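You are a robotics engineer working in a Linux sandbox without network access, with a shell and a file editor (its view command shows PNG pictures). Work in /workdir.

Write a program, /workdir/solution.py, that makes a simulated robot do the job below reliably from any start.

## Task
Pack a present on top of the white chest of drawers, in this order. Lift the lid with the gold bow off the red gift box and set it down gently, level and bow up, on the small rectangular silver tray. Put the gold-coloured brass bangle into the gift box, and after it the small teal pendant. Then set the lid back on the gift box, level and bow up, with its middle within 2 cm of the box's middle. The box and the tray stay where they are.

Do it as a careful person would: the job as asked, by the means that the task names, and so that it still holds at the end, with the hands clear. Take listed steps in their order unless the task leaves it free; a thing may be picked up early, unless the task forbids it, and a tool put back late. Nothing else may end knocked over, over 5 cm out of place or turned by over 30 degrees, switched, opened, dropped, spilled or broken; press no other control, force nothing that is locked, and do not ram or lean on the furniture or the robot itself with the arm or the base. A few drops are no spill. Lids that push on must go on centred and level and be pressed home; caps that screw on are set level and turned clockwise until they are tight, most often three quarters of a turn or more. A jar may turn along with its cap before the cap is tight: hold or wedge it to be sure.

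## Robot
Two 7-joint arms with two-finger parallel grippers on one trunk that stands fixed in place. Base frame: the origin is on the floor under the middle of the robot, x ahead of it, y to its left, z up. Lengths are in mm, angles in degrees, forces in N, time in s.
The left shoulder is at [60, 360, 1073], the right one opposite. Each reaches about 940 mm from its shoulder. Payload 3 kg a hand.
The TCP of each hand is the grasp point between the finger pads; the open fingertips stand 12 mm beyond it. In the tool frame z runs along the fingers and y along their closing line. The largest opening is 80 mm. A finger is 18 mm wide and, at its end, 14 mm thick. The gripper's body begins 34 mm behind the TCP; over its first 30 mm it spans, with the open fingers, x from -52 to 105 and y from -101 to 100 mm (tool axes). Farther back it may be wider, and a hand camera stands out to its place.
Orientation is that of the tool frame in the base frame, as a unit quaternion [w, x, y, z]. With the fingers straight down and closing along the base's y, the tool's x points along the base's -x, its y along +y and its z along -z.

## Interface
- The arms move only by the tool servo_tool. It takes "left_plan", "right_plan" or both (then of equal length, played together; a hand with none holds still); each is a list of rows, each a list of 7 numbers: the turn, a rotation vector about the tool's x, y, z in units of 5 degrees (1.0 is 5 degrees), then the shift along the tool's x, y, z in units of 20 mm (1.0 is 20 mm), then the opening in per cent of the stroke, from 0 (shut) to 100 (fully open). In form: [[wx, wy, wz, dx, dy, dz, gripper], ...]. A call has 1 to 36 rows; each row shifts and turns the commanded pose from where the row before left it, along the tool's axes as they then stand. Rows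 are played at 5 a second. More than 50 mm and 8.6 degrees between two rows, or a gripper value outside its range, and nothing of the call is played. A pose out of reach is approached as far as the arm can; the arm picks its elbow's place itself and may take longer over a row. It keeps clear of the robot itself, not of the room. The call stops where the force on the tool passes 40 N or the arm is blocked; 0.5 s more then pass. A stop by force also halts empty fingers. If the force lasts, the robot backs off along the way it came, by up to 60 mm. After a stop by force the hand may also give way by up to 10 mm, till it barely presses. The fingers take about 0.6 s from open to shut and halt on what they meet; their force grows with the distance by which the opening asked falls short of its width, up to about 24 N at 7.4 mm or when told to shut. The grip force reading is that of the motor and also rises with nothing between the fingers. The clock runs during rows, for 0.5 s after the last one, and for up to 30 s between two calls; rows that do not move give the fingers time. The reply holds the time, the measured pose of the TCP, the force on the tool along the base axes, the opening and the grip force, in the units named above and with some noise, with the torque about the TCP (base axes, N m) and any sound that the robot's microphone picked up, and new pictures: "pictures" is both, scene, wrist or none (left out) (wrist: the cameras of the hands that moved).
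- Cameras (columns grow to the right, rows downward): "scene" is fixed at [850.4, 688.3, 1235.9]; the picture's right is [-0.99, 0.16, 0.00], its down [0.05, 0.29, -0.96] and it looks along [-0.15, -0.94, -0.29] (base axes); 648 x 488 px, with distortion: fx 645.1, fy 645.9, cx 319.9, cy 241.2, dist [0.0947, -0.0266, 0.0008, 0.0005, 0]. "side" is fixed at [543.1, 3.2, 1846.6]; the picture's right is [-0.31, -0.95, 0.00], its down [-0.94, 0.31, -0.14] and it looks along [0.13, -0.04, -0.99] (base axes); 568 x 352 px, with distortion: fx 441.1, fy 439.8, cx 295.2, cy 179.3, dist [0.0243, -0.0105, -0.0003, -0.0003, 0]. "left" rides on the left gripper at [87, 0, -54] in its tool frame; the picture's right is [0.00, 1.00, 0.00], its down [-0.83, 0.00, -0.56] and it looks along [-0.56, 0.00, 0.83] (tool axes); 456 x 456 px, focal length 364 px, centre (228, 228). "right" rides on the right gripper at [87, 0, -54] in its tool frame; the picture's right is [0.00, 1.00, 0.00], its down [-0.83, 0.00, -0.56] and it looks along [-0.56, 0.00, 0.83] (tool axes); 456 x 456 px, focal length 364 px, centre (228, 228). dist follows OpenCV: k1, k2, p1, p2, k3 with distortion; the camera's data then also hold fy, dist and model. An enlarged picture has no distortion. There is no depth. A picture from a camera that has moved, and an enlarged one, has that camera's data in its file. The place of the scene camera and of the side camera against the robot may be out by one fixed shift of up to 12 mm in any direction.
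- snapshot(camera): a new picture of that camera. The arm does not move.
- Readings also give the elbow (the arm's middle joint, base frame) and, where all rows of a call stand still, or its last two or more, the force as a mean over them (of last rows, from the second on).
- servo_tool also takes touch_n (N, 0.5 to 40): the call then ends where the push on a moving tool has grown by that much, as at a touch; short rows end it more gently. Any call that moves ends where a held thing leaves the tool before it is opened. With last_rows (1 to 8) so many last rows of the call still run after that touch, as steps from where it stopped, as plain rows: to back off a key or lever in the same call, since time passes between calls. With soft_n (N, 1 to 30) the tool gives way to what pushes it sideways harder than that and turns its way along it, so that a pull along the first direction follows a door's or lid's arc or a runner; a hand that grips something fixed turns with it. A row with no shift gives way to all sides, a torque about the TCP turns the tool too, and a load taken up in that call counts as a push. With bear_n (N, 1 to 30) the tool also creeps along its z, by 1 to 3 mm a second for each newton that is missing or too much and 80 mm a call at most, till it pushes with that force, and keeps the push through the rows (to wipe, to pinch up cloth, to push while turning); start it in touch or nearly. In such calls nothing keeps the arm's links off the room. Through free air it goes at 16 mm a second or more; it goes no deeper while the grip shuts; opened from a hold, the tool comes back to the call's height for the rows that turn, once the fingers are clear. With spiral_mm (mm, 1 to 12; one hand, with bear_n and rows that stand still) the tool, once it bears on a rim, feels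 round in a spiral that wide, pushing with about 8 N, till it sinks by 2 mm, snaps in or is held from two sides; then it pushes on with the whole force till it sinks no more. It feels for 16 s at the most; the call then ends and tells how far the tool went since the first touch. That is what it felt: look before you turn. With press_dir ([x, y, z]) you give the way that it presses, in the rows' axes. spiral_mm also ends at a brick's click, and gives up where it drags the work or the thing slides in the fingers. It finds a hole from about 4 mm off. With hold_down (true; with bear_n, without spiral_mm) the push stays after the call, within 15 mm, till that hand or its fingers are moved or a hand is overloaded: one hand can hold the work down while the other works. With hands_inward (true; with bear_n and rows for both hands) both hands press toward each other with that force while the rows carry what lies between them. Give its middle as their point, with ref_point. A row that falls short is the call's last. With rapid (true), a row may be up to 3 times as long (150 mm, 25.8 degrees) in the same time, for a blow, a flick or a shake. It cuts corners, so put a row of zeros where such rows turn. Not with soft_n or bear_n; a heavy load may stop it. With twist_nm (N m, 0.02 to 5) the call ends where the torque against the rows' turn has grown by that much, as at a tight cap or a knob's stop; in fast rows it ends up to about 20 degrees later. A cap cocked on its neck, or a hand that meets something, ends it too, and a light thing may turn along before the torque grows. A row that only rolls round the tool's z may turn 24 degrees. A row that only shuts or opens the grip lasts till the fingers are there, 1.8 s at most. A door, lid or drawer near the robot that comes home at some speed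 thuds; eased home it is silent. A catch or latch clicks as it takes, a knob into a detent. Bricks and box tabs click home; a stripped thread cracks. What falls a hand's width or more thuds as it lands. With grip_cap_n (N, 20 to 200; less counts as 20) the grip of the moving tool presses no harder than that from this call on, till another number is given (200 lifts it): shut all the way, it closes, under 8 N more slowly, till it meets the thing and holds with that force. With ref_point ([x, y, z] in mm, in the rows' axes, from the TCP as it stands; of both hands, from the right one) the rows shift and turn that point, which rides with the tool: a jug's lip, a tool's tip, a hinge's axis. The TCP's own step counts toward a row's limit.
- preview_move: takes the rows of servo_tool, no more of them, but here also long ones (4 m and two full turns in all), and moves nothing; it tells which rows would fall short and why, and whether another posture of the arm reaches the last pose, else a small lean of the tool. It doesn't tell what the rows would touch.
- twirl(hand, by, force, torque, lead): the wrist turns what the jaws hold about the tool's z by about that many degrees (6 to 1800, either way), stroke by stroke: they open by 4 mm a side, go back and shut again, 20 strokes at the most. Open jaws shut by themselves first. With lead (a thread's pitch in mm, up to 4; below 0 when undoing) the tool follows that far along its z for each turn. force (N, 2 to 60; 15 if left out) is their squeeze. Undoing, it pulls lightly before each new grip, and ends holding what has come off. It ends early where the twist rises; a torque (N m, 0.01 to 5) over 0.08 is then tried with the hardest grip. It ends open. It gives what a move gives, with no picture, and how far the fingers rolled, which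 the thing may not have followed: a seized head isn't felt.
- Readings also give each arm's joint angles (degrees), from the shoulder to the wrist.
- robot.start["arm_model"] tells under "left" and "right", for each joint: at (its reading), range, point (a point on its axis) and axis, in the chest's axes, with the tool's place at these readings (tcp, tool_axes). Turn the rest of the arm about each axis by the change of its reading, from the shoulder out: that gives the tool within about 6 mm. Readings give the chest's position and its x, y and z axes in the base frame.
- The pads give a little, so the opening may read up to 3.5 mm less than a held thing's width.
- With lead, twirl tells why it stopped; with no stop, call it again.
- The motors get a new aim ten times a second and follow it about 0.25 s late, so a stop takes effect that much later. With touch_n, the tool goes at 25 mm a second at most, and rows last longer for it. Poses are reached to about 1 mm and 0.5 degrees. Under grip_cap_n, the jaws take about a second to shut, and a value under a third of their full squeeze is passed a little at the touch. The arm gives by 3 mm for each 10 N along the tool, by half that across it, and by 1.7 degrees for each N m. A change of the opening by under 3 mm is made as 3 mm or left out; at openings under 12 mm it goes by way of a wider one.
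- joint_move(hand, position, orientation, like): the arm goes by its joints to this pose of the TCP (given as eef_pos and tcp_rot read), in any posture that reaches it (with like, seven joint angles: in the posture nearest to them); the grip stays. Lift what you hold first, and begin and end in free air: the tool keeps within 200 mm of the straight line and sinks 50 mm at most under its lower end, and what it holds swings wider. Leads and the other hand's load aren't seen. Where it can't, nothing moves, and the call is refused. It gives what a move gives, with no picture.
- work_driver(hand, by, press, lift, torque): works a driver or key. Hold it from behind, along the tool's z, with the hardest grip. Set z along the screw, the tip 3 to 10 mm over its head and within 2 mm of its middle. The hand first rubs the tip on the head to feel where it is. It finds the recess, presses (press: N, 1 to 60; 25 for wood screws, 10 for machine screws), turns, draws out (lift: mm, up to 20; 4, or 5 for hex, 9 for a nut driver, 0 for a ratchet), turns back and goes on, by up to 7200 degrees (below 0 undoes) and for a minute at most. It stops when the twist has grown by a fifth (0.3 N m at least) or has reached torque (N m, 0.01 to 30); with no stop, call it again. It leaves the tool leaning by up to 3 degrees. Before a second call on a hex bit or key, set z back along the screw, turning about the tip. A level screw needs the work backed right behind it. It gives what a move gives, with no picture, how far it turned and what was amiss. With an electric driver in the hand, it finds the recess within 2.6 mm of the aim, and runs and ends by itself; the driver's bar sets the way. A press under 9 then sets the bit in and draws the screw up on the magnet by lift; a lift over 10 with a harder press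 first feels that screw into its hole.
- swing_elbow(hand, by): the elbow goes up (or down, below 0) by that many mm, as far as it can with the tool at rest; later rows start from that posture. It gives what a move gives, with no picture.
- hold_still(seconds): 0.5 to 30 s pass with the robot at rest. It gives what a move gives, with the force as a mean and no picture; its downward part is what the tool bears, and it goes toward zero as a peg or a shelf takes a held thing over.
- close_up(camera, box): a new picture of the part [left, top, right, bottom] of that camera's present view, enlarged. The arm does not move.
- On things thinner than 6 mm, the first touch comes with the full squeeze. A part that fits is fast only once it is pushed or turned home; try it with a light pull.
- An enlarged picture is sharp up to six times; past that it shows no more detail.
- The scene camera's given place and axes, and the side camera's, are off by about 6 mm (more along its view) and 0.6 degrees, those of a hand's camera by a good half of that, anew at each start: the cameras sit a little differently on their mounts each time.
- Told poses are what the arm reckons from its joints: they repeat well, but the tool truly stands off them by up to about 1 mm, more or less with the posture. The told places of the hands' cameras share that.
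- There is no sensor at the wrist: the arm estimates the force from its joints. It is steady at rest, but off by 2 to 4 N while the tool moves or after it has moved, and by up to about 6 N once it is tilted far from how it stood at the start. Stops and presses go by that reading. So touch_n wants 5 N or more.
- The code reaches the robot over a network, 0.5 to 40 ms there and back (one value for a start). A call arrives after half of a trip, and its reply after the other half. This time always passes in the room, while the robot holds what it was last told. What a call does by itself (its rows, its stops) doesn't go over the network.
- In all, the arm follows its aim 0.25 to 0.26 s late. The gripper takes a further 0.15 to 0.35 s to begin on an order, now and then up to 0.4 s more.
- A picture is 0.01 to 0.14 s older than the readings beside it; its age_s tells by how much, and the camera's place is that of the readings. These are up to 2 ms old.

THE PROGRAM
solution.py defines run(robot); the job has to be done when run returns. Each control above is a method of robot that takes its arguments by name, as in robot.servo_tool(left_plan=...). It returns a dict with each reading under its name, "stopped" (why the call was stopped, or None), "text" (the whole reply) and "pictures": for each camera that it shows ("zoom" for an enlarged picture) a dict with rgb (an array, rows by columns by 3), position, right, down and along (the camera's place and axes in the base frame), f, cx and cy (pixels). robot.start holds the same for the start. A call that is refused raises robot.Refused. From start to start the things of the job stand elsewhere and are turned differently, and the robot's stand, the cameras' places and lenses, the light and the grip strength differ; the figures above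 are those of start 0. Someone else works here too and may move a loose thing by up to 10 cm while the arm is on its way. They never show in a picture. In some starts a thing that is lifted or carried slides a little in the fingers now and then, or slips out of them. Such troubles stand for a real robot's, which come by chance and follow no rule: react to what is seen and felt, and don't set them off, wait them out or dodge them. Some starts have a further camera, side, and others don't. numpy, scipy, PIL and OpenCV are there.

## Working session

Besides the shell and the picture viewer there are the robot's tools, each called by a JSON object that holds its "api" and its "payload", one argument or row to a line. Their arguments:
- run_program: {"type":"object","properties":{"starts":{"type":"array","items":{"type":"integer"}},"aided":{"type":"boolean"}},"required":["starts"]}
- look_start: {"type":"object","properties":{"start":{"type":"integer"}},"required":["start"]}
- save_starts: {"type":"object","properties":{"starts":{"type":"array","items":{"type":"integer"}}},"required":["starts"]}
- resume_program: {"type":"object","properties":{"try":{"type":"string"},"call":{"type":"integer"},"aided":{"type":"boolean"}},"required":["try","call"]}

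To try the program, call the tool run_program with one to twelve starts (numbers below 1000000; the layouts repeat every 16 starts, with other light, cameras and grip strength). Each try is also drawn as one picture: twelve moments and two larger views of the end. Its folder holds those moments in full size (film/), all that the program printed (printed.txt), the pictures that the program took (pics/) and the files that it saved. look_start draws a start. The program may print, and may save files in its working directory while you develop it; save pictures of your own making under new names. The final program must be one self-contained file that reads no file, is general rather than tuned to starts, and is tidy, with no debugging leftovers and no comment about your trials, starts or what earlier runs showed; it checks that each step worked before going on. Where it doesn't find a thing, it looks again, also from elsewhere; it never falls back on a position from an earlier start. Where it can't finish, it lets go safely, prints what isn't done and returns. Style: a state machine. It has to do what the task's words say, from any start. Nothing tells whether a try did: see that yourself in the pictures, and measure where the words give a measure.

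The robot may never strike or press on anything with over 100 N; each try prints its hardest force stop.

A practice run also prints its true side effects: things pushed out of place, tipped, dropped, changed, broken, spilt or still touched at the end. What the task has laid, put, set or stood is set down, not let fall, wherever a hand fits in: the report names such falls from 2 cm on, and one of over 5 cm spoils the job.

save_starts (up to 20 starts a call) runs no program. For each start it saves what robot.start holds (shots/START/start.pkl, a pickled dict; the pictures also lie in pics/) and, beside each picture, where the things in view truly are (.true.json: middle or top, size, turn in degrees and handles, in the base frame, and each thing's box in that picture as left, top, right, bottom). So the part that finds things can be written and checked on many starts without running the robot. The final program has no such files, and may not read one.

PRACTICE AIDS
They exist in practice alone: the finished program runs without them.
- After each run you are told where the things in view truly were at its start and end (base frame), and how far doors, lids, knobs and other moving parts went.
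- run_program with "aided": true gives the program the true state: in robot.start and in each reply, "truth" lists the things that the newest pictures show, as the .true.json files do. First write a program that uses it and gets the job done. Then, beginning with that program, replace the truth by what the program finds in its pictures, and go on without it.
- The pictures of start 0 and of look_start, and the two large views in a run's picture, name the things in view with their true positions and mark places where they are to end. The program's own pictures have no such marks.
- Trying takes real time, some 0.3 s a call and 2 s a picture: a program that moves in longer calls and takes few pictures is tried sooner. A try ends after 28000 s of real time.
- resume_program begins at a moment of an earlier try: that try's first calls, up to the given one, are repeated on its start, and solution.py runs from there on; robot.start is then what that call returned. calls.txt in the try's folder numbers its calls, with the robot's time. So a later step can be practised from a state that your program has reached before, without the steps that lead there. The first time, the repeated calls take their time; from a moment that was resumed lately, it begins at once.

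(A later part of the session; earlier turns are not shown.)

```bash
cd /workdir && d=$(ls -d runs/*_start169 | tail -1); grep -c MISM $d/trace.txt; sed -n '/#52 /,$p' $d/trace.txt | cut -c1-420
```

```text
0
      #52 r t=84 n=1 [664.4, 160.6, 939.3] op 16.3 F[2, 2, 2] q[31, 47, 15, 72, -14, 48, -174] 
      #53 r t=88 n=26 [663.8, 159.7, 918.9] op 16.3 F[3, -1, 3] q[30, 49, 15, 73, -15, 45, -175] STOP stopped in row 20 (right hand): the force on the tool changed by as much as was asked; the commanded pose now lies on the row's line, as far along as the tool got
      #54 r t=100 n=2 [663.8, 159.8, 919.2] op 38.2 F[2, 1, 2] q[30, 49, 15, 73, -15, 46, -175] 
      #55 r t=102 n=3 [664.1, 160.0, 939.0] op 38.2 F[1, -1, 2] q[30, 47, 15, 72, -15, 48, -175] 
      #56 r t=102 n=1 [664.0, 160.0, 938.7] op 38.2 F[1, -1, 2] q[30, 47, 15, 72, -15, 48, -175] PIC 
    clings True at 888.4   nfit 5 [668.4, 154.3, 888.8] yaw 39.5 tilt 0.3 0.30 0.64 | [669.1, 153.6, 888.9] yaw 39.4 tilt 0.9 0.27 0.65 | [657.4, 167.5, 888.9] yaw 39.8 tilt 0.3 0.68 0.68 | [656.8, 167.8, 888.4] yaw 39.6 tilt 0.3 0.98 0.71 | [656.8, 167.8, 888.4] yaw 39.6 tilt 0.3 0.98 0.71
PRINT The lid clings to a finger
      #57 r t=104 n=2 [664.0, 160.0, 938.6] op 16.1 F[1, -1, 3] q[30, 47, 15, 72, -15, 48, -175] 
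      #58 r t=108 n=26 [663.9, 159.7, 919.0] op 16.1 F[0, 1, 4] q[30, 49, 15, 73, -15, 45, -175] STOP stopped in row 19 (right hand): the force on the tool changed by as much as was asked; the commanded pose now lies on the row's line, as far along as the tool got
      #59 r t=110 n=2 [664.1, 159.6, 919.4] op 38.0 F[0, 0, 5] q[30, 49, 15, 73, -15, 45, -175] 
      #60 r t=111 n=3 [663.3, 159.1, 938.5] op 38.2 F[1, 1, -1] q[30, 47, 16, 73, -15, 47, -175] 
      #61 r t=112 n=1 [663.6, 159.2, 938.8] op 38.2 F[2, 2, -1] q[30, 47, 16, 73, -15, 47, -175] PIC 
    clings True at 888.5   nfit 5 [670.0, 153.2, 889.1] yaw 39.9 tilt 2.2 0.27 0.75 | [668.7, 154.7, 889.1] yaw 40.1 tilt 2.2 0.30 0.71 | [657.6, 167.0, 888.8] yaw 40.5 tilt 1.7 0.96 0.72 | [657.6, 167.0, 888.8] yaw 40.5 tilt 1.7 0.96 0.72 | [657.6, 167.0, 888.8] yaw 40.5 tilt 1.7 0.97 0.72
PRINT The lid clings to a finger
      #62 r t=113 n=2 [663.6, 159.2, 938.7] op 15.9 F[2, 1, -1] q[30, 47, 16, 73, -15, 47, -175] 
      #63 r t=117 n=26 [663.6, 159.4, 919.1] op 15.9 F[3, 1, 2] q[30, 49, 16, 73, -15, 45, -175] STOP stopped in row 18 (right hand): the force on the tool changed by as much as was asked; the commanded pose now lies on the row's line, as far along as the tool got
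      #64 r t=118 n=2 [663.6, 159.4, 919.1] op 37.7 F[3, 1, 2] q[30, 49, 16, 73, -15, 45, -175] 
      #65 r t=120 n=3 [663.5, 159.7, 938.7] op 37.7 F[2, 2, 1] q[29, 47, 16, 73, -15, 47, -175] 
      #66 r t=120 n=1 [663.5, 159.9, 938.8] op 37.7 F[2, 2, 2] q[29, 47, 16, 73, -15, 47, -175] PIC 
    clings True at 888.5   nfit 5 [669.4, 155.4, 889.1] yaw 40.8 tilt 3.1 0.27 0.73 | [668.4, 156.4, 889.2] yaw 40.9 tilt 2.8 0.29 0.71 | [657.6, 168.0, 888.9] yaw 41.4 tilt 1.6 0.96 0.71 | [657.6, 168.0, 888.9] yaw 41.3 tilt 1.6 0.96 0.71 | [657.6, 168.0, 888.9] yaw 41.3 tilt 1.6 0.96 0.71
PRINT The lid clings to a finger
      #67 r t=122 n=2 [663.5, 159.9, 938.6] op 15.9 F[2, 2, 2] q[29, 47, 16, 73, -15, 47, -175] 
      #68 r t=126 n=26 [663.4, 159.3, 919.1] op 15.6 F[2, 3, 4] q[29, 49, 16, 74, -16, 45, -174] STOP stopped in row 20 (right hand): the force on the tool changed by as much as was asked; the commanded pose now lies on the row's line, as far along as the tool got
      #69 r t=128 n=2 [663.5, 159.4, 919.1] op 37.7 F[1, 3, 3] q[29, 49, 16, 74, -16, 45, -174] 
      #70 r t=129 n=3 [663.3, 159.7, 938.8] op 37.7 F[1, 0, 2] q[29, 47, 17, 73, -15, 47, -175] 
      #71 r t=129 n=1 [663.2, 159.8, 938.7] op 37.7 F[1, 0, 2] q[29, 47, 17, 73, -15, 47, -175] PIC 
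    clings True at 888.4   nfit 5 [670.0, 154.5, 889.6] yaw 41.6 tilt 2.4 0.27 0.72 | [668.3, 156.0, 889.7] yaw 42.1 tilt 2.3 0.36 0.68 | [657.6, 167.4, 888.9] yaw 42.2 tilt 2.1 0.96 0.71 | [657.6, 167.4, 888.9] yaw 42.2 tilt 2.1 0.96 0.71 | [657.6, 167.4, 888.9] yaw 42.2 tilt 2.0 0.96 0.71
PRINT The lid clings to a finger
      #72 r t=131 n=2 [663.2, 159.8, 938.6] op 15.6 F[1, 0, 2] q[29, 47, 17, 73, -15, 47, -175] 
      #73 r t=136 n=26 [664.1, 158.5, 919.1] op 15.6 F[-1, 2, 4] q[29, 49, 17, 74, -16, 45, -174] STOP stopped in row 19 (right hand): the force on the tool changed by as much as was asked; the commanded pose now lies on the row's line, as far along as the tool got
      #74 r t=137 n=2 [664.0, 158.6, 918.9] op 37.5 F[1, 2, 2] q[29, 49, 16, 73, -16, 46, -174] 
      #75 r t=138 n=3 [664.2, 158.5, 939.1] op 37.5 F[1, 0, 2] q[29, 47, 17, 73, -16, 48, -175] 
STATE check 0
      #76 r t=139 n=1 [664.3, 158.7, 959.3] op 37.5 F[0, 1, 2] q[28, 46, 18, 72, -15, 50, -175] 
      #77 r t=140 n=2 [630.2, 127.5, 958.8] op 37.5 F[2, -1, 2] q[25, 36, 18, 89, -15, 42, -173] 
      #78 r t=140 n=1 [630.3, 127.7, 959.1] op 37.5 F[-1, 0, 2] q[25, 37, 18, 88, -15, 43, -173] PIC 
    locate lid -> None   nfit 34 [622.7, 115.6, 896.1] yaw 66.0 tilt 4.8 0.00 0.64 | [622.9, 116.0, 860.0] yaw 64.6 tilt 0.0 0.05 0.87
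STATE search 0
      #79 r t=141 n=1 [630.2, 127.5, 969.4] op 37.5 F[1, 0, 2] q[25, 36, 19, 88, -15, 44, -173] 
      #80 r t=142 n=2 [633.3, 134.0, 970.9] op 37.5 F[2, -1, 6] q[26, 33, 16, 100, -20, 20, -167] 
      #81 r t=144 n=2 [633.3, 133.9, 970.4] op 80.0 F[2, -1, 6] q[26, 33, 16, 100, -20, 20, -167] 
      #82 r t=145 n=1 [633.3, 133.9, 970.4] op 80.0 F[2, -1, 6] q[26, 33, 16, 100, -20, 20, -167] PIC 
    locate lid -> None   nfit 34 [612.7, 181.1, 891.1] yaw 61.5 tilt 2.1 0.00 0.63 | [610.3, 182.4, 860.0] yaw 59.3 tilt 0.0 0.00 0.84
STATE survey 0
      #83 r t=148 n=11 [640.5, -259.8, 1089.7] op 80.0 F[2, -2, 3] q[8, -5, 2, 135, -17, 16, -156] 
      #84 r t=150 n=6 [560.3, -449.8, 1150.9] op 80.0 F[2, 1, 0] q[12, -26, -23, 145, -7, 25, -186] 
      #85 l t=151 n=2 [559.2, 450.2, 1149.7] op 80.0 F[-1, 0, 0] q[15, -27, -26, 145, -10, 26, -184] 
      #86 l t=152 n=4 [650.5, 450.1, 1244.9] op 80.0 F[0, 1, -2] q[22, -16, -30, 126, -4, 24, -187] 
      #87 l t=153 n=1 [650.3, 450.2, 1244.6] op 80.0 F[0, 1, -2] q[22, -16, -30, 126, -4, 23, -187] PIC 
      #88 l t=154 n=5 [649.5, 260.3, 1245.3] op 80.0 F[-2, 2, 0] q[18, -14, -8, 125, -21, 26, -154] 
      #89 l t=155 n=1 [649.5, 259.5, 1245.6] op 80.0 F[-2, 1, 0] q[19, -14, -8, 125, -21, 26, -155] PIC 
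      #90 l t=157 n=5 [649.0, 71.0, 1245.5] op 80.0 F[-1, 3, -2] q[22, -2, 6, 110, -35, 36, -129] 
      #91 l t=157 n=1 [649.2, 70.5, 1244.9] op 80.0 F[-1, 2, -1] q[22, -2, 6, 111, -35, 35, -129] PIC 
      #92 l t=160 n=11 [559.8, 450.0, 1150.5] op 80.0 F[0, 0, 0] q[19, -28, -29, 144, -15, 26, -181] 
      #93 r t=161 n=2 [560.4, -449.6, 1151.1] op 80.0 F[2, -1, 2] q[12, -26, -22, 144, -8, 25, -186] 
      #94 r t=162 n=4 [650.4, -449.2, 1244.7] op 80.0 F[1, -1, 2] q[19, -16, -26, 126, -1, 24, -189] 
      #95 r t=163 n=1 [650.7, -449.2, 1244.6] op 80.0 F[1, 0, 2] q[19, -16, -26, 126, -1, 24, -189] PIC 
      #96 r t=165 n=5 [649.1, -260.0, 1244.8] op 80.0 F[1, -2, 2] q[15, -14, -5, 126, -20, 25, -155] 
      #97 r t=165 n=1 [649.2, -260.0, 1244.8] op 80.0 F[1, -1, 2] q[15, -14, -5, 126, -20, 24, -155] PIC 
      #98 r t=167 n=5 [650.0, -70.8, 1244.7] op 80.0 F[1, -1, 2] q[19, -2, 10, 110, -35, 36, -129] 
      #99 r t=168 n=1 [650.1, -70.5, 1244.6] op 80.0 F[1, 1, 4] q[19, -2, 10, 110, -35, 36, -130] PIC 
      #100 r t=170 n=11 [558.5, -449.6, 1150.1] op 80.0 F[2, -1, 2] q[16, -27, -27, 145, -12, 26, -182] 
    locate box -> [749.3, 28.2, 860.0] yaw -0.2 tilt 0.0   nfit 8 [740.3, 118.3, 860.0] yaw 59.2 tilt 0.0 0.04 1.00 | [741.0, 117.2, 860.0] yaw 62.2 tilt 0.0 0.05 1.00
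    locate lid -> None   nfit 42 [525.4, -56.9, 871.0] yaw 60.7 tilt 3.0 0.00 0.62 | [520.7, -57.3, 860.0] yaw 59.6 tilt 0.0 0.11 0.62
    locate tray -> [660.0, 160.0, 860.0] yaw 8.0 tilt 0.0   nfit 0 
    locate bangle -> [934.5, -101.2, 860.0] yaw -0.0 tilt 0.0   nfit 2 [934.0, -101.4, 861.1] yaw 4.0 tilt 0.7 0.70 1.00 | [934.5, -101.2, 860.1] yaw 7.5 tilt 0.0 0.70 1.00
    locate pendant -> [619.6, 39.6, 860.0] yaw -66.9 tilt 0.0   nfit 6 [622.0, 42.4, 888.3] yaw -1.0 tilt 0.0 0.23 1.00 | [619.7, 39.9, 860.0] yaw -1.6 tilt 0.0 0.44 1.00
STATE choose 0
STATE search 0
      #101 r t=182 n=14 [709.2, 24.3, 965.9] op 80.0 F[2, -2, 2] q[32, 32, 0, 96, -29, 28, -130] 
      #102 r t=183 n=2 [709.1, 24.1, 966.3] op 80.0 F[1, 0, 2] q[32, 32, 0, 97, -29, 27, -130] 
      #103 r t=184 n=1 [709.1, 24.1, 966.3] op 80.0 F[2, 0, 2] q[32, 32, 0, 97, -29, 27, -130] PIC 
    locate lid -> None   nfit 32 [722.3, 77.9, 891.3] yaw 65.2 tilt 0.5 0.00 0.62 | [722.4, 78.6, 860.0] yaw 62.9 tilt 0.0 0.00 0.83
      #104 r t=185 n=1 [709.1, 24.0, 970.4] op 80.0 F[0, 0, 2] q[31, 32, 0, 97, -29, 28, -130] 
      #105 r t=187 n=5 [629.6, 133.3, 970.1] op 80.0 F[2, 1, 3] q[22, 33, 20, 100, -26, 20, -163] 
      #106 r t=188 n=2 [629.5, 133.2, 969.8] op 80.0 F[1, 0, 3] q[22, 33, 20, 100, -26, 20, -162] 
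      #107 r t=188 n=1 [629.5, 133.2, 969.9] op 80.0 F[1, 0, 3] q[22, 33, 20, 100, -26, 20, -162] PIC 
    locate lid -> [607.4, 179.2, 876.0] yaw 40.8 tilt 6.3   nfit 32 [619.6, 135.6, 891.4] yaw 69.5 tilt 3.6 0.06 0.81 | [621.7, 136.6, 860.0] yaw 66.5 tilt 0.0 0.08 1.00
STATE choose 0
    plan lid right score 37 lean 12 head 44
STATE approach 0
      #108 r t=190 n=2 [629.6, 133.3, 969.8] op 37.7 F[1, -1, 2] q[22, 33, 20, 100, -26, 20, -162] 
      #109 r t=192 n=3 [579.2, 146.1, 981.1] op 37.7 F[2, -1, 1] q[18, 34, 30, 92, -15, 47, -172] 
      #110 r t=192 n=1 [579.5, 146.2, 981.2] op 37.7 F[2, -1, 1] q[18, 34, 30, 92, -15, 47, -172] PIC 
    locate lid -> None   nfit 34 [563.6, 173.7, 892.1] yaw 66.2 tilt 1.7 0.00 0.91 | [563.6, 173.7, 860.0] yaw 66.2 tilt 0.0 0.00 1.00
STATE search 0
      #111 r t=194 n=3 [579.4, 150.7, 969.9] op 37.7 F[2, 0, 3] q[23, 29, 22, 106, -27, 18, -161] 
      #112 r t=195 n=2 [579.4, 151.2, 969.5] op 80.0 F[0, 2, 4] q[23, 30, 22, 106, -27, 18, -161] 
      #113 r t=196 n=1 [579.4, 151.2, 969.6] op 80.0 F[0, 2, 3] q[23, 30, 22, 106, -27, 18, -161] PIC 
    locate lid -> [554.7, 194.5, 878.2] yaw 43.9 tilt 5.2   nfit 34 [567.4, 150.3, 892.6] yaw 67.4 tilt 1.5 0.06 0.81 | [565.6, 153.1, 860.0] yaw 62.9 tilt 0.0 0.07 1.00
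STATE choose 0
    plan lid right score 37 lean 12 head 47
STATE approach 0
      #114 r t=198 n=2 [579.5, 151.2, 969.4] op 38.4 F[0, 1, 3] q[23, 30, 22, 106, -27, 18, -161] 
      #115 r t=199 n=3 [526.9, 161.6, 984.2] op 38.4 F[1, 0, 0] q[20, 29, 32, 99, -17, 45, -170] 
      #116 r t=200 n=1 [527.3, 161.5, 984.0] op 38.4 F[2, 0, 0] q[20, 30, 32, 99, -17, 45, -170] PIC 
    locate lid -> [525.1, 133.8, 851.8] yaw 49.6 tilt 10.5   nfit 34 [524.0, 98.0, 866.0] yaw 67.0 tilt 0.0 0.00 0.86 | [524.0, 98.0, 860.0] yaw 67.0 tilt 0.0 0.00 0.86
STATE choose 0
    plan lid right score 36 lean 23 head 53
STATE approach 0
      #117 r t=202 n=2 [527.3, 161.5, 984.0] op 38.4 F[2, 0, 0] q[20, 30, 32, 99, -17, 45, -170] 
      #118 r t=203 n=3 [488.1, 95.5, 969.8] op 38.4 F[3, 0, 3] q[18, 15, 28, 125, -30, 21, -165] 
      #119 r t=204 n=1 [488.1, 96.5, 956.7] op 38.4 F[0, 1, 3] q[19, 16, 27, 124, -32, 21, -163] 
      #120 r t=205 n=1 [488.4, 96.3, 956.6] op 38.4 F[1, 0, 2] q[19, 16, 27, 124, -32, 21, -163] PIC 
    locate lid -> None   nfit 2 [527.4, 135.4, 842.3] yaw 50.1 tilt 11.5 0.00 1.00 | [527.4, 135.4, 860.0] yaw 50.1 tilt 0.0 0.00 1.00
STATE search 0
      #121 r t=206 n=1 [488.4, 96.3, 969.5] op 38.4 F[1, -1, 2] q[18, 15, 28, 124, -30, 22, -165] 
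      #122 r t=207 n=2 [498.3, 104.2, 970.5] op 38.4 F[1, 1, 2] q[18, 16, 26, 127, -30, 9, -158] 
      #123 r t=208 n=2 [498.2, 104.1, 970.2] op 80.0 F[1, 1, 2] q[18, 16, 26, 127, -30, 9, -158] 
      #124 r t=209 n=1 [498.2, 104.2, 970.3] op 80.0 F[1, 1, 2] q[18, 16, 26, 127, -30, 9, -158] PIC 
    locate lid -> None   nfit 2 [525.1, 133.8, 851.8] yaw 49.6 tilt 10.5 0.00 1.00 | [525.1, 133.8, 860.0] yaw 49.6 tilt 0.0 0.00 1.00
STATE survey 0
      #125 r t=212 n=11 [639.7, -259.7, 1090.6] op 80.0 F[1, 2, 4] q[-5, -6, 14, 135, -15, 17, -158] 
      #126 r t=214 n=6 [559.8, -449.1, 1148.7] op 80.0 F[1, 1, 0] q[1, -25, -11, 145, 4, 25, -194] 
      #127 l t=214 n=2 [560.3, 450.5, 1151.4] op 80.0 F[-1, 1, 1] q[19, -28, -29, 144, -15, 26, -181] 
      #128 l t=216 n=4 [650.2, 450.2, 1245.4] op 80.0 F[-1, 2, -1] q[27, -17, -34, 126, -7, 24, -185] 
      #129 l t=216 n=1 [650.2, 449.3, 1244.5] op 80.0 F[-1, 2, -1] q[27, -17, -34, 126, -7, 23, -185] PIC 
      #130 l t=218 n=5 [650.5, 261.1, 1245.8] op 80.0 F[-1, 3, -2] q[23, -14, -12, 125, -24, 26, -153] 
      #131 l t=219 n=1 [650.5, 260.3, 1245.2] op 80.0 F[-2, 2, -1] q[23, -14, -13, 125, -23, 26, -153] PIC 
      #132 l t=220 n=5 [649.6, 70.1, 1245.4] op 80.0 F[0, 1, -1] q[27, -2, 2, 110, -35, 36, -129] 
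      #133 l t=221 n=1 [649.8, 69.6, 1245.4] op 80.0 F[0, 0, -1] q[27, -2, 2, 110, -35, 36, -129] PIC 
      #134 l t=224 n=11 [560.2, 450.0, 1148.4] op 80.0 F[-1, 0, -2] q[23, -29, -34, 144, -20, 26, -177] 
      #135 r t=225 n=2 [559.6, -449.4, 1149.8] op 80.0 F[1, 0, 2] q[1, -25, -11, 145, 4, 25, -194] 
      #136 r t=226 n=4 [650.3, -450.7, 1244.5] op 80.0 F[2, 1, 2] q[6, -14, -14, 126, 8, 24, -195] 
      #137 r t=227 n=1 [650.3, -450.4, 1244.2] op 80.0 F[1, 2, 1] q[6, -14, -14, 126, 8, 24, -195] PIC 
      #138 r t=228 n=5 [649.8, -260.3, 1246.0] op 80.0 F[2, -2, 3] q[2, -14, 7, 126, -13, 25, -160] 
      #139 r t=229 n=1 [649.8, -259.8, 1245.9] op 80.0 F[2, -3, 2] q[3, -14, 7, 126, -13, 24, -161] PIC 
      #140 r t=231 n=5 [650.4, -69.9, 1244.5] op 80.0 F[1, 0, 2] q[5, -2, 24, 110, -34, 36, -129] 
      #141 r t=232 n=1 [650.5, -70.2, 1244.2] op 80.0 F[0, -1, 4] q[5, -2, 24, 110, -34, 35, -130] PIC 
      #142 r t=234 n=11 [559.0, -449.0, 1151.2] op 80.0 F[2, -1, 4] q[6, -26, -16, 145, -1, 25, -191] 
    locate box -> None   nfit 8 [865.8, -387.5, 860.0] yaw 44.8 tilt 0.0 0.05 1.00 | [866.0, -387.1, 860.0] yaw 44.4 tilt 0.0 0.06 1.00
    locate lid -> None   nfit 42 [531.9, -55.7, 888.5] yaw 59.3 tilt 3.4 0.08 0.61 | [523.0, -60.6, 860.0] yaw 64.4 tilt 0.0 0.00 0.62
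    locate tray -> [660.0, 160.0, 860.0] yaw 8.0 tilt 0.0   nfit 0 
    locate bangle -> [934.5, -101.6, 860.0] yaw -0.0 tilt 0.0   nfit 2 [933.1, -101.8, 862.6] yaw 2.5 tilt 0.5 0.73 1.00 | [934.5, -101.6, 860.2] yaw 7.6 tilt 0.0 0.71 1.00
    locate pendant -> [620.3, 40.6, 860.0] yaw -71.5 tilt 0.0   nfit 6 [622.8, 43.0, 888.5] yaw -1.5 tilt 0.0 0.23 1.00 | [620.5, 40.7, 860.0] yaw -2.0 tilt 0.0 0.44 1.00
STATE choose 0
STATE search 0
      #143 r t=246 n=13 [717.3, 6.4, 968.2] op 80.0 F[3, 0, 2] q[26, 31, 3, 101, -4, 19, -177] 
      #144 r t=247 n=2 [717.4, 6.9, 967.6] op 80.0 F[2, -1, 2] q[26, 31, 3, 101, -4, 18, -177] 
      #145 r t=248 n=1 [717.4, 6.8, 967.7] op 80.0 F[2, -1, 2] q[26, 31, 3, 101, -4, 18, -177] PIC 
    locate lid -> None   nfit 32 [707.9, 10.0, 894.0] yaw 59.7 tilt 1.6 0.06 0.72 | [709.7, 8.9, 860.0] yaw 57.8 tilt 0.0 0.04 1.00
      #146 r t=249 n=1 [717.5, 6.7, 969.5] op 80.0 F[2, 0, 2] q[26, 31, 3, 101, -4, 19, -177] 
      #147 r t=251 n=4 [629.5, 132.3, 970.3] op 80.0 F[1, 0, 3] q[35, 31, 6, 101, -7, 18, -175] 
      #148 r t=253 n=2 [629.9, 133.4, 970.8] op 80.0 F[2, -1, 2] q[35, 31, 6, 101, -7, 18, -175] 
< truncated lines 146-167 >
... 80.0 F[0, 1, -2] q[33, -18, -40, 126, -11, 24, -182] PIC 
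      #163 l t=273 n=5 [649.3, 260.9, 1244.8] op 80.0 F[-1, 1, -2] q[29, -15, -18, 125, -26, 26, -152] 
      #164 l t=274 n=1 [649.1, 260.1, 1244.9] op 80.0 F[0, 1, -2] q[29, -15, -18, 125, -26, 26, -152] PIC 
      #165 l t=276 n=5 [651.3, 70.0, 1244.8] op 80.0 F[-2, 1, -2] q[32, -2, -4, 110, -36, 36, -128] 
      #166 l t=277 n=1 [651.3, 70.1, 1245.5] op 80.0 F[-1, 1, -1] q[32, -2, -4, 110, -36, 36, -129] PIC 
      #167 l t=280 n=11 [558.4, 449.7, 1150.5] op 80.0 F[0, 0, -2] q[27, -30, -38, 144, -24, 27, -174] 
      #168 r t=280 n=2 [558.8, -449.6, 1149.4] op 80.0 F[1, -4, 3] q[23, -29, -33, 144, -19, 26, -177] 
      #169 r t=283 n=4 [648.8, -451.3, 1245.7] op 80.0 F[0, -1, 4] q[32, -19, -39, 126, -11, 24, -182] 
      #170 r t=284 n=1 [650.2, -450.3, 1245.2] op 80.0 F[2, 0, 4] q[32, -18, -39, 126, -11, 24, -182] PIC 
      #171 r t=286 n=5 [649.5, -260.4, 1244.8] op 80.0 F[2, -2, 3] q[28, -14, -17, 125, -27, 26, -150] 
      #172 r t=286 n=1 [649.7, -259.3, 1244.7] op 80.0 F[4, 0, 4] q[28, -14, -17, 125, -27, 26, -151] PIC 
      #173 r t=288 n=5 [650.3, -69.9, 1244.7] op 80.0 F[0, -2, 4] q[32, -2, -3, 110, -35, 37, -129] 
      #174 r t=289 n=1 [650.3, -69.9, 1244.6] op 80.0 F[0, 0, 2] q[32, -2, -3, 110, -35, 36, -130] PIC 
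      #175 r t=291 n=11 [559.2, -451.0, 1151.7] op 80.0 F[2, 0, 1] q[26, -30, -37, 144, -23, 28, -175] 
    locate box -> [749.0, 27.8, 860.0] yaw -0.3 tilt 0.0   nfit 6 [530.6, -153.9, 860.0] yaw 10.0 tilt 0.0 0.10 0.69 | [530.6, -153.8, 860.0] yaw 10.2 tilt 0.0 0.11 0.69
    locate lid -> None   nfit 42 [714.0, -366.0, 888.0] yaw 67.0 tilt 0.0 0.00 1.00 | [714.0, -366.0, 860.0] yaw 67.0 tilt 0.0 0.00 1.00
    locate tray -> [660.0, 160.0, 860.0] yaw 4.0 tilt 0.0   nfit 0 
    locate bangle -> [935.0, -101.6, 860.0] yaw -0.0 tilt 0.0   nfit 4 [933.8, -101.9, 862.3] yaw 5.3 tilt 0.7 0.70 1.00 | [935.0, -101.6, 860.3] yaw 9.0 tilt 0.0 0.69 1.00
    locate pendant -> [619.6, 39.4, 860.0] yaw -68.5 tilt 0.0   nfit 6 [622.1, 41.9, 888.3] yaw -1.5 tilt 0.0 0.25 1.00 | [619.6, 39.6, 860.0] yaw -2.3 tilt 0.0 0.44 1.00
STATE choose 0
STATE search 0
      #176 r t=303 n=13 [715.3, 7.6, 967.5] op 80.0 F[1, 1, 3] q[34, 31, -4, 107, 10, 3, -187] 
      #177 r t=304 n=2 [716.0, 7.0, 966.8] op 80.0 F[1, 0, 2] q[33, 31, -3, 107, 10, 2, -187] 
      #178 r t=305 n=1 [716.0, 7.0, 966.8] op 80.0 F[1, 0, 2] q[33, 31, -3, 107, 10, 2, -187] PIC 
    locate lid -> [711.3, 31.1, 891.3] yaw 115.8 tilt 6.2   nfit 32 [704.0, 25.1, 891.7] yaw 71.0 tilt 0.4 0.00 0.60 | [704.2, 23.8, 860.0] yaw 71.3 tilt 0.0 0.06 0.79
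STATE choose 0
    plan lid right score 11 lean 21 head -61
STATE approach 0
      #179 r t=307 n=2 [716.1, 6.9, 966.6] op 37.7 F[1, 0, 2] q[33, 31, -3, 107, 10, 2, -187] 
      #180 r t=308 n=1 [716.0, 6.7, 970.4] op 37.7 F[2, -1, 3] q[33, 31, -4, 107, 9, 3, -187] 
      #181 r t=311 n=12 [683.9, 74.8, 996.0] op 37.7 F[1, -1, 0] q[66, 55, -48, 62, 17, 74, -89] 
      #182 r t=312 n=1 [684.2, 74.5, 996.8] op 37.7 F[0, -1, 0] q[66, 55, -48, 62, 17, 74, -89] PIC 
    locate lid -> None   nfit 34 [731.0, 93.0, 869.9] yaw 55.5 tilt 0.9 0.13 0.89 | [733.1, 94.1, 860.0] yaw 55.7 tilt 0.0 0.14 0.95
STATE search 0
      #183 r t=315 n=9 [671.8, 26.7, 969.7] op 37.7 F[4, 0, 3] q[68, 33, -38, 106, 9, 21, -154] 
      #184 r t=316 n=2 [671.2, 27.5, 969.8] op 79.8 F[4, 0, 3] q[68, 33, -38, 106, 9, 21, -154] 
      #185 r t=317 n=1 [671.2, 27.5, 969.7] op 79.8 F[4, 0, 3] q[68, 33, -38, 106, 9, 21, -154] PIC 
    locate lid -> None   nfit 34 [686.6, 89.4, 875.4] yaw 61.6 tilt 2.2 0.00 0.64 | [686.3, 90.2, 860.0] yaw 61.5 tilt 0.0 0.00 0.77
STATE survey 0
      #186 r t=320 n=8 [638.7, -260.7, 1089.2] op 79.8 F[1, -2, 3] q[76, -13, -67, 133, -45, 22, -136] 
      #187 r t=321 n=6 [559.7, -450.2, 1149.7] op 79.8 F[0, -3, 3] q[52, -46, -57, 141, -54, 40, -154] 
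      #188 l t=322 n=2 [559.3, 449.4, 1150.3] op 80.0 F[-2, 1, 0] q[27, -30, -37, 144, -24, 27, -174] 
      #189 l t=324 n=4 [649.7, 450.2, 1244.8] op 80.0 F[1, 2, -1] q[37, -20, -44, 126, -15, 25, -179] 
      #190 l t=324 n=1 [649.8, 449.9, 1244.6] op 80.0 F[1, 2, 0] q[37, -20, -44, 126, -15, 24, -179] PIC 
      #191 l t=326 n=5 [650.9, 261.1, 1245.1] op 80.0 F[-1, 1, -3] q[33, -15, -22, 124, -28, 27, -150] 
      #192 l t=326 n=1 [650.7, 260.1, 1244.9] op 80.0 F[0, 1, -3] q[33, -15, -22, 125, -28, 27, -150] PIC 
      #193 l t=328 n=5 [650.9, 69.7, 1243.8] op 80.0 F[-2, 4, -1] q[37, -2, -8, 110, -36, 36, -128] 
      #194 l t=329 n=1 [650.9, 69.5, 1243.8] op 80.0 F[-2, 3, -1] q[37, -2, -8, 110, -36, 36, -128] PIC 
      #195 l t=332 n=11 [559.2, 450.3, 1151.3] op 80.0 F[-1, 0, 1] q[30, -31, -40, 144, -27, 28, -172] 
      #196 r t=332 n=2 [560.0, -449.5, 1149.8] op 79.8 F[2, 0, 2] q[52, -46, -57, 141, -54, 40, -153] 
      #197 r t=334 n=4 [650.3, -449.4, 1245.3] op 79.8 F[4, -2, 3] q[65, -37, -64, 122, -51, 36, -155] 
      #198 r t=335 n=1 [650.5, -449.8, 1245.4] op 79.8 F[4, -2, 2] q[65, -37, -64, 122, -51, 36, -155] PIC 
      #199 r t=336 n=5 [650.2, -260.3, 1244.0] op 79.8 F[1, -3, 0] q[69, -24, -53, 122, -51, 35, -136] 
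      #200 r t=337 n=1 [650.1, -259.5, 1243.7] op 79.8 F[-1, -2, 0] q[70, -24, -53, 123, -51, 35, -136] PIC 
      #201 r t=338 n=5 [649.6, -70.8, 1244.9] op 79.8 F[1, -1, 2] q[76, -3, -46, 110, -39, 38, -127] 
      #202 r t=339 n=1 [649.5, -69.9, 1244.3] op 79.8 F[4, 0, 2] q[76, -3, -46, 110, -39, 37, -127] PIC 
      #203 r t=342 n=11 [560.7, -450.8, 1151.2] op 79.8 F[1, 1, 2] q[54, -48, -59, 140, -58, 42, -152] 
    locate box -> None   nfit 6 [528.1, -343.4, 860.0] yaw 8.2 tilt 0.0 0.11 0.68 | [529.5, -342.8, 860.0] yaw 9.4 tilt 0.0 0.10 0.68
    locate lid -> None   nfit 42 [524.0, -241.8, 869.7] yaw 58.1 tilt 3.3 0.00 0.62 | [519.1, -243.2, 860.0] yaw 55.2 tilt 0.0 0.00 0.62
    locate tray -> [660.0, 160.0, 860.0] yaw 4.0 tilt 0.0   nfit 0 
    locate bangle -> [934.7, -102.2, 860.0] yaw 0.0 tilt 0.0   nfit 2 [933.9, -102.4, 861.5] yaw 4.4 tilt 0.4 0.72 1.00 | [934.7, -102.2, 860.1] yaw 9.3 tilt 0.0 0.69 1.00
    locate pendant -> [620.2, 39.5, 860.0] yaw -70.7 tilt 0.0   nfit 6 [623.2, 42.4, 888.3] yaw -0.5 tilt 0.0 0.27 1.00 | [620.4, 39.8, 860.0] yaw -0.8 tilt 0.0 0.44 1.00
STATE choose 0
STATE search 0
      #204 r t=355 n=14 [711.7, 20.9, 968.3] op 79.8 F[-2, 0, 3] q[164, -56, -114, 92, -84, 56, -109] 
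      #205 r t=357 n=2 [711.3, 22.7, 968.0] op 79.8 F[0, 1, 3] q[164, -56, -114, 92, -84, 56, -109] 
      #206 r t=357 n=1 [711.4, 22.6, 967.9] op 79.8 F[0, 1, 3] q[164, -56, -114, 92, -84, 56, -109] PIC 
    locate lid -> None   nfit 32 [723.1, 73.5, 873.0] yaw 91.7 tilt 1.9 0.36 0.88 | [722.7, 75.3, 860.0] yaw 92.3 tilt 0.0 0.26 0.89
      #207 r t=359 n=1 [711.5, 22.7, 969.9] op 79.8 F[1, 0, 2] q[164, -56, -114, 92, -84, 56, -109] 
      #208 r t=361 n=8 [639.1, -259.6, 1089.9] op 79.8 F[1, 0, 4] q[97, -41, -78, 129, -77, 46, -120] 
      #209 r t=362 n=6 [560.3, -450.1, 1149.4] op 79.8 F[1, -1, 4] q[64, -62, -62, 139, -70, 55, -146] 
      #210 r t=364 n=0 [560.0, -450.2, 1148.9] op 79.8 F[1, -1, 3] q[34, -33, -44, 143, -32, 29, -168] 
      #211 l t=367 n=9 [623.2, 174.4, 969.5] op 80.0 F[1, 1, -1] q[54, 10, -32, 136, 26, 6, -200] 
      #212 l t=368 n=2 [623.3, 173.9, 969.5] op 80.0 F[1, 0, -1] q[54, 10, -32, 136, 26, 6, -200] 
      #213 l t=368 n=1 [623.3, 173.9, 969.5] op 80.0 F[1, 0, -1] q[54, 10, -32, 136, 26, 6, -200] PIC 
    locate lid -> None   nfit 0 
      #214 l t=370 n=5 [579.0, 13.6, 969.3] op 80.0 F[-2, 1, 0] q[58, 14, -22, 130, 21, 8, -196] 
      #215 l t=371 n=2 [578.6, 13.2, 969.5] op 80.0 F[-1, 1, 0] q[58, 14, -22, 130, 22, 8, -197] 
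      #216 l t=372 n=1 [578.6, 13.2, 969.4] op 80.0 F[0, 1, 0] q[58, 14, -22, 130, 22, 8, -197] PIC 
    locate lid -> None   nfit 0 
      #217 l t=374 n=4 [717.3, 10.3, 970.2] op 80.0 F[0, 1, 0] q[43, 31, -15, 103, 19, 18, -193] 
      #218 l t=375 n=2 [716.9, 10.0, 970.1] op 80.0 F[0, 1, 0] q[43, 31, -15, 103, 19, 18, -193] 
      #219 l t=375 n=1 [716.9, 10.1, 970.2] op 80.0 F[0, 1, 0] q[43, 31, -15, 103, 19, 18, -193] PIC 
    locate lid -> None   nfit 0 
      #220 l t=377 n=4 [855.4, 6.8, 957.6] op 80.0 F[2, 2, -1] q[33, 54, -12, 69, 21, 19, -192] 
      #221 l t=378 n=1 [855.7, 7.9, 951.2] op 80.0 F[1, 2, 0] q[33, 54, -12, 69, 21, 18, -192] 
      #222 l t=379 n=2 [855.5, 7.7, 950.4] op 80.0 F[0, 2, 0] q[33, 54, -12, 69, 21, 18, -192] 
      #223 l t=380 n=1 [855.5, 7.8, 950.4] op 80.0 F[0, 2, 0] q[33, 54, -12, 69, 21, 18, -192] PIC 
    locate lid -> None   nfit 0 
      #224 l t=381 n=1 [855.3, 7.6, 958.0] op 80.0 F[1, 2, -1] q[34, 54, -14, 69, 24, 19, -194] 
      #225 l t=382 n=2 [775.1, 7.3, 959.0] op 80.0 F[1, 0, 1] q[38, 40, -12, 94, 20, 7, -192] 
      #226 l t=383 n=1 [775.7, 8.0, 969.1] op 80.0 F[0, 1, -1] q[38, 39, -12, 94, 20, 8, -192] 
      #227 l t=385 n=7 [583.9, -151.1, 970.0] op 80.0 F[-2, 0, 0] q[54, 28, -10, 106, 12, 16, -188] 
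      #228 l t=386 n=2 [583.6, -151.3, 969.8] op 80.0 F[-3, -1, 1] q[54, 28, -10, 106, 13, 16, -189] 
      #229 l t=386 n=1 [583.6, -151.3, 969.8] op 80.0 F[-3, -1, 1] q[54, 28, -10, 106, 13, 16, -189] PIC 
    locate lid -> None   nfit 0 
      #230 l t=389 n=3 [583.2, -151.2, 1079.7] op 80.0 F[-2, 0, -1] q[57, 20, -14, 102, 8, 29, -185] 
      #231 l t=391 n=7 [817.3, -130.3, 959.3] op 80.0 F[0, 2, 0] q[39, 63, -10, 52, 14, 26, -186] 
      #232 l t=392 n=1 [815.9, -130.3, 950.3] op 80.0 F[0, 2, 1] q[38, 63, -10, 53, 14, 24, -187] 
      #233 l t=392 n=2 [816.0, -130.0, 949.8] op 80.0 F[0, 2, 0] q[38, 63, -10, 53, 14, 24, -187] 
      #234 l t=393 n=1 [816.0, -130.0, 949.9] op 80.0 F[0, 2, 0] q[38, 63, -10, 53, 14, 24, -187] PIC 
    locate lid -> None   nfit 0 
      #235 l t=394 n=1 [816.1, -129.9, 958.0] op 80.0 F[0, 2, -2] q[38, 62, -10, 53, 14, 25, -187] 
      #236 l t=397 n=10 [573.8, 173.9, 967.9] op 80.0 F[0, 0, -1] q[41, 2, -20, 146, 5, 1, -184] 
      #237 l t=398 n=2 [573.9, 174.2, 968.9] op 80.0 F[-1, 0, -1] q[41, 2, -20, 146, 5, 2, -184] 
      #238 l t=399 n=1 [573.9, 174.2, 968.8] op 80.0 F[0, 0, -2] q[41, 2, -20, 146, 5, 2, -184] PIC 
    locate lid -> None   nfit 0 
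      #239 l t=400 n=1 [574.1, 174.3, 969.8] op 80.0 F[-1, 0, -2] q[41, 2, -21, 146, 4, 2, -183] 
      #240 l t=401 n=4 [713.5, 171.6, 969.6] op 80.0 F[1, 1, 0] q[34, 21, -17, 118, 20, 13, -194] 
      #241 l t=402 n=2 [713.4, 171.5, 969.7] op 80.0 F[1, 1, 0] q[34, 21, -17, 118, 20, 12, -194] 
      #242 l t=403 n=1 [713.4, 171.5, 969.7] op 80.0 F[1, 1, 0] q[34, 21, -17, 118, 20, 12, -194] PIC 
    locate lid -> None   nfit 0 
      #243 l t=404 n=4 [853.2, 170.6, 958.4] op 80.0 F[0, 1, -1] q[19, 42, -6, 89, 13, 10, -189] 
      #244 l t=405 n=1 [853.0, 170.7, 949.4] op 80.0 F[-1, 1, 0] q[18, 43, -4, 89, 13, 8, -190] 
      #245 l t=406 n=2 [853.1, 170.7, 949.7] op 80.0 F[0, 1, 0] q[18, 43, -4, 89, 13, 8, -190] 
      #246 l t=407 n=1 [853.1, 170.7, 949.7] op 80.0 F[-1, 1, 0] q[18, 43, -4, 89, 13, 8, -190] PIC 
    locate lid -> None   nfit 0 
      #247 l t=408 n=1 [852.7, 169.7, 957.6] op 80.0 F[-1, 0, 0] q[18, 42, -5, 90, 12, 8, -189] 
      #248 l t=409 n=2 [773.7, 170.8, 957.5] op 80.0 F[0, 1, -1] q[20, 31, -4, 110, 11, -1, -188] 
      #249 l t=410 n=1 [773.4, 170.8, 970.1] op 80.0 F[-1, 3, -1] q[21, 29, -5, 110, 10, 0, -187] 
      #250 l t=412 n=6 [640.9, 259.5, 1090.7] op 80.0 F[-3, 2, 0] q[42, -6, -33, 134, -27, 18, -149] 
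      #251 l t=414 n=6 [559.1, 449.9, 1148.9] op 80.0 F[-1, 2, 0] q[34, -33, -44, 143, -33, 29, -168] 
      #252 r t=416 n=6 [522.2, -350.0, 970.5] op 79.8 F[1, 0, 2] q[28, -12, -36, 158, -44, 2, -146] 
      #253 r t=417 n=2 [522.1, -350.3, 970.8] op 79.8 F[1, 0, 2] q[28, -12, -36, 158, -44, 2, -147] 
      #254 r t=418 n=1 [522.1, -350.3, 970.8] op 79.8 F[1, 0, 2] q[28, -12, -36, 158, -44, 2, -147] PIC 
    locate lid -> [536.9, -329.8, 860.0] yaw -0.3 tilt 0.0   nfit 32 [523.6, -339.1, 893.2] yaw 63.7 tilt 9.3 0.09 0.81 | [524.2, -340.0, 860.0] yaw 62.9 tilt 0.0 0.00 1.00
STATE choose 0
    plan lid None
    plan lid right score 31 lean 15 head 4
    plan lid None
PRINT No clear way to take the lid
STATE survey 0
      #255 r t=420 n=4 [560.0, -259.7, 1089.7] op 79.8 F[2, -2, 3] q[33, -20, -24, 147, -40, 21, -138] 
      #256 r t=422 n=3 [640.2, -260.4, 1090.2] op 79.8 F[0, 0, 3] q[39, -6, -30, 134, -25, 18, -150] 
      #257 r t=423 n=6 [559.6, -449.6, 1148.5] op 79.8 F[2, 1, 3] q[31, -32, -41, 144, -28, 28, -171] 
      #258 l t=425 n=2 [559.7, 450.7, 1150.1] op 80.0 F[-2, 0, 0] q[34, -33, -44, 143, -33, 30, -168] 
      #259 l t=426 n=4 [649.9, 450.8, 1244.5] op 80.0 F[-1, 4, -1] q[46, -23, -51, 125, -25, 26, -172] 
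      #260 l t=427 n=1 [649.8, 450.3, 1244.1] op 80.0 F[0, 4, -1] q[46, -23, -51, 125, -25, 26, -172] PIC 
      #261 l t=429 n=5 [649.9, 261.0, 1246.1] op 80.0 F[-2, 1, 1] q[42, -16, -30, 124, -33, 28, -146] 
      #262 l t=429 n=1 [649.7, 260.0, 1246.1] op 80.0 F[-2, 1, 0] q[42, -16, -30, 124, -33, 28, -146] PIC 
      #263 l t=431 n=5 [648.7, 70.2, 1245.8] op 80.0 F[-3, 2, -2] q[46, -2, -17, 110, -36, 37, -128] 
      #264 l t=432 n=1 [649.4, 69.6, 1246.1] op 80.0 F[-2, 2, -2] q[46, -2, -17, 110, -36, 37, -129] PIC 
      #265 l t=434 n=11 [560.8, 449.7, 1149.0] op 80.0 F[-1, 2, 1] q[37, -34, -47, 143, -36, 30, -166] 
      #266 r t=435 n=2 [560.0, -449.6, 1149.2] op 79.8 F[3, 0, 2] q[31, -32, -41, 144, -28, 28, -171] 
      #267 r t=437 n=4 [650.3, -450.0, 1245.2] op 79.8 F[0, 0, 1] q[42, -21, -48, 126, -20, 25, -176] 
      #268 r t=437 n=1 [650.3, -450.0, 1245.1] op 79.8 F[0, -1, 2] q[42, -21, -48, 126, -20, 25, -176] PIC 
      #269 r t=440 n=5 [650.2, -261.2, 1244.6] op 79.8 F[0, -1, 2] q[38, -15, -27, 124, -31, 27, -148] 
      #270 r t=441 n=1 [650.6, -260.2, 1244.7] op 79.8 F[0, -1, 3] q[38, -15, -26, 124, -31, 27, -148] PIC 
      #271 r t=443 n=5 [649.9, -70.2, 1245.9] op 79.8 F[2, -2, 2] q[42, -2, -13, 110, -36, 37, -128] 
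      #272 r t=443 n=1 [649.8, -69.6, 1245.8] op 79.8 F[1, -1, 1] q[42, -2, -13, 110, -36, 37, -129] PIC 
      #273 r t=446 n=11 [560.4, -450.8, 1149.5] op 79.8 F[2, 1, 4] q[34, -33, -44, 143, -32, 29, -168] 
    locate box -> None   nfit 6 [527.6, -154.1, 860.0] yaw 8.2 tilt 0.0 0.11 0.67 | [527.8, -153.9, 860.0] yaw 8.9 tilt 0.0 0.11 0.67
    locate lid -> None   nfit 42 [712.0, -368.0, 888.0] yaw 67.0 tilt 0.0 0.00 1.00 | [712.0, -368.0, 860.0] yaw 67.0 tilt 0.0 0.00 1.00
    locate tray -> [660.0, 160.0, 860.0] yaw 4.0 tilt 0.0   nfit 0 
    locate bangle -> [934.9, -101.8, 860.0] yaw -0.0 tilt 0.0   nfit 12 [526.0, -448.0, 860.0] yaw 0.0 tilt 0.0 0.00 0.93 | [526.0, -448.0, 860.0] yaw 0.0 tilt 0.0 0.00 0.93
    locate pendant -> [619.5, 39.4, 860.0] yaw -67.2 tilt 0.0   nfit 6 [622.0, 41.9, 888.3] yaw -1.2 tilt 0.0 0.25 1.00 | [619.7, 39.4, 860.0] yaw -2.2 tilt 0.0 0.50 1.00
STATE choose 0
STATE give_up 0
PRINT Not done: the lid onto the tray; the bangle into the box; the pendant into the box; the lid onto the box
```

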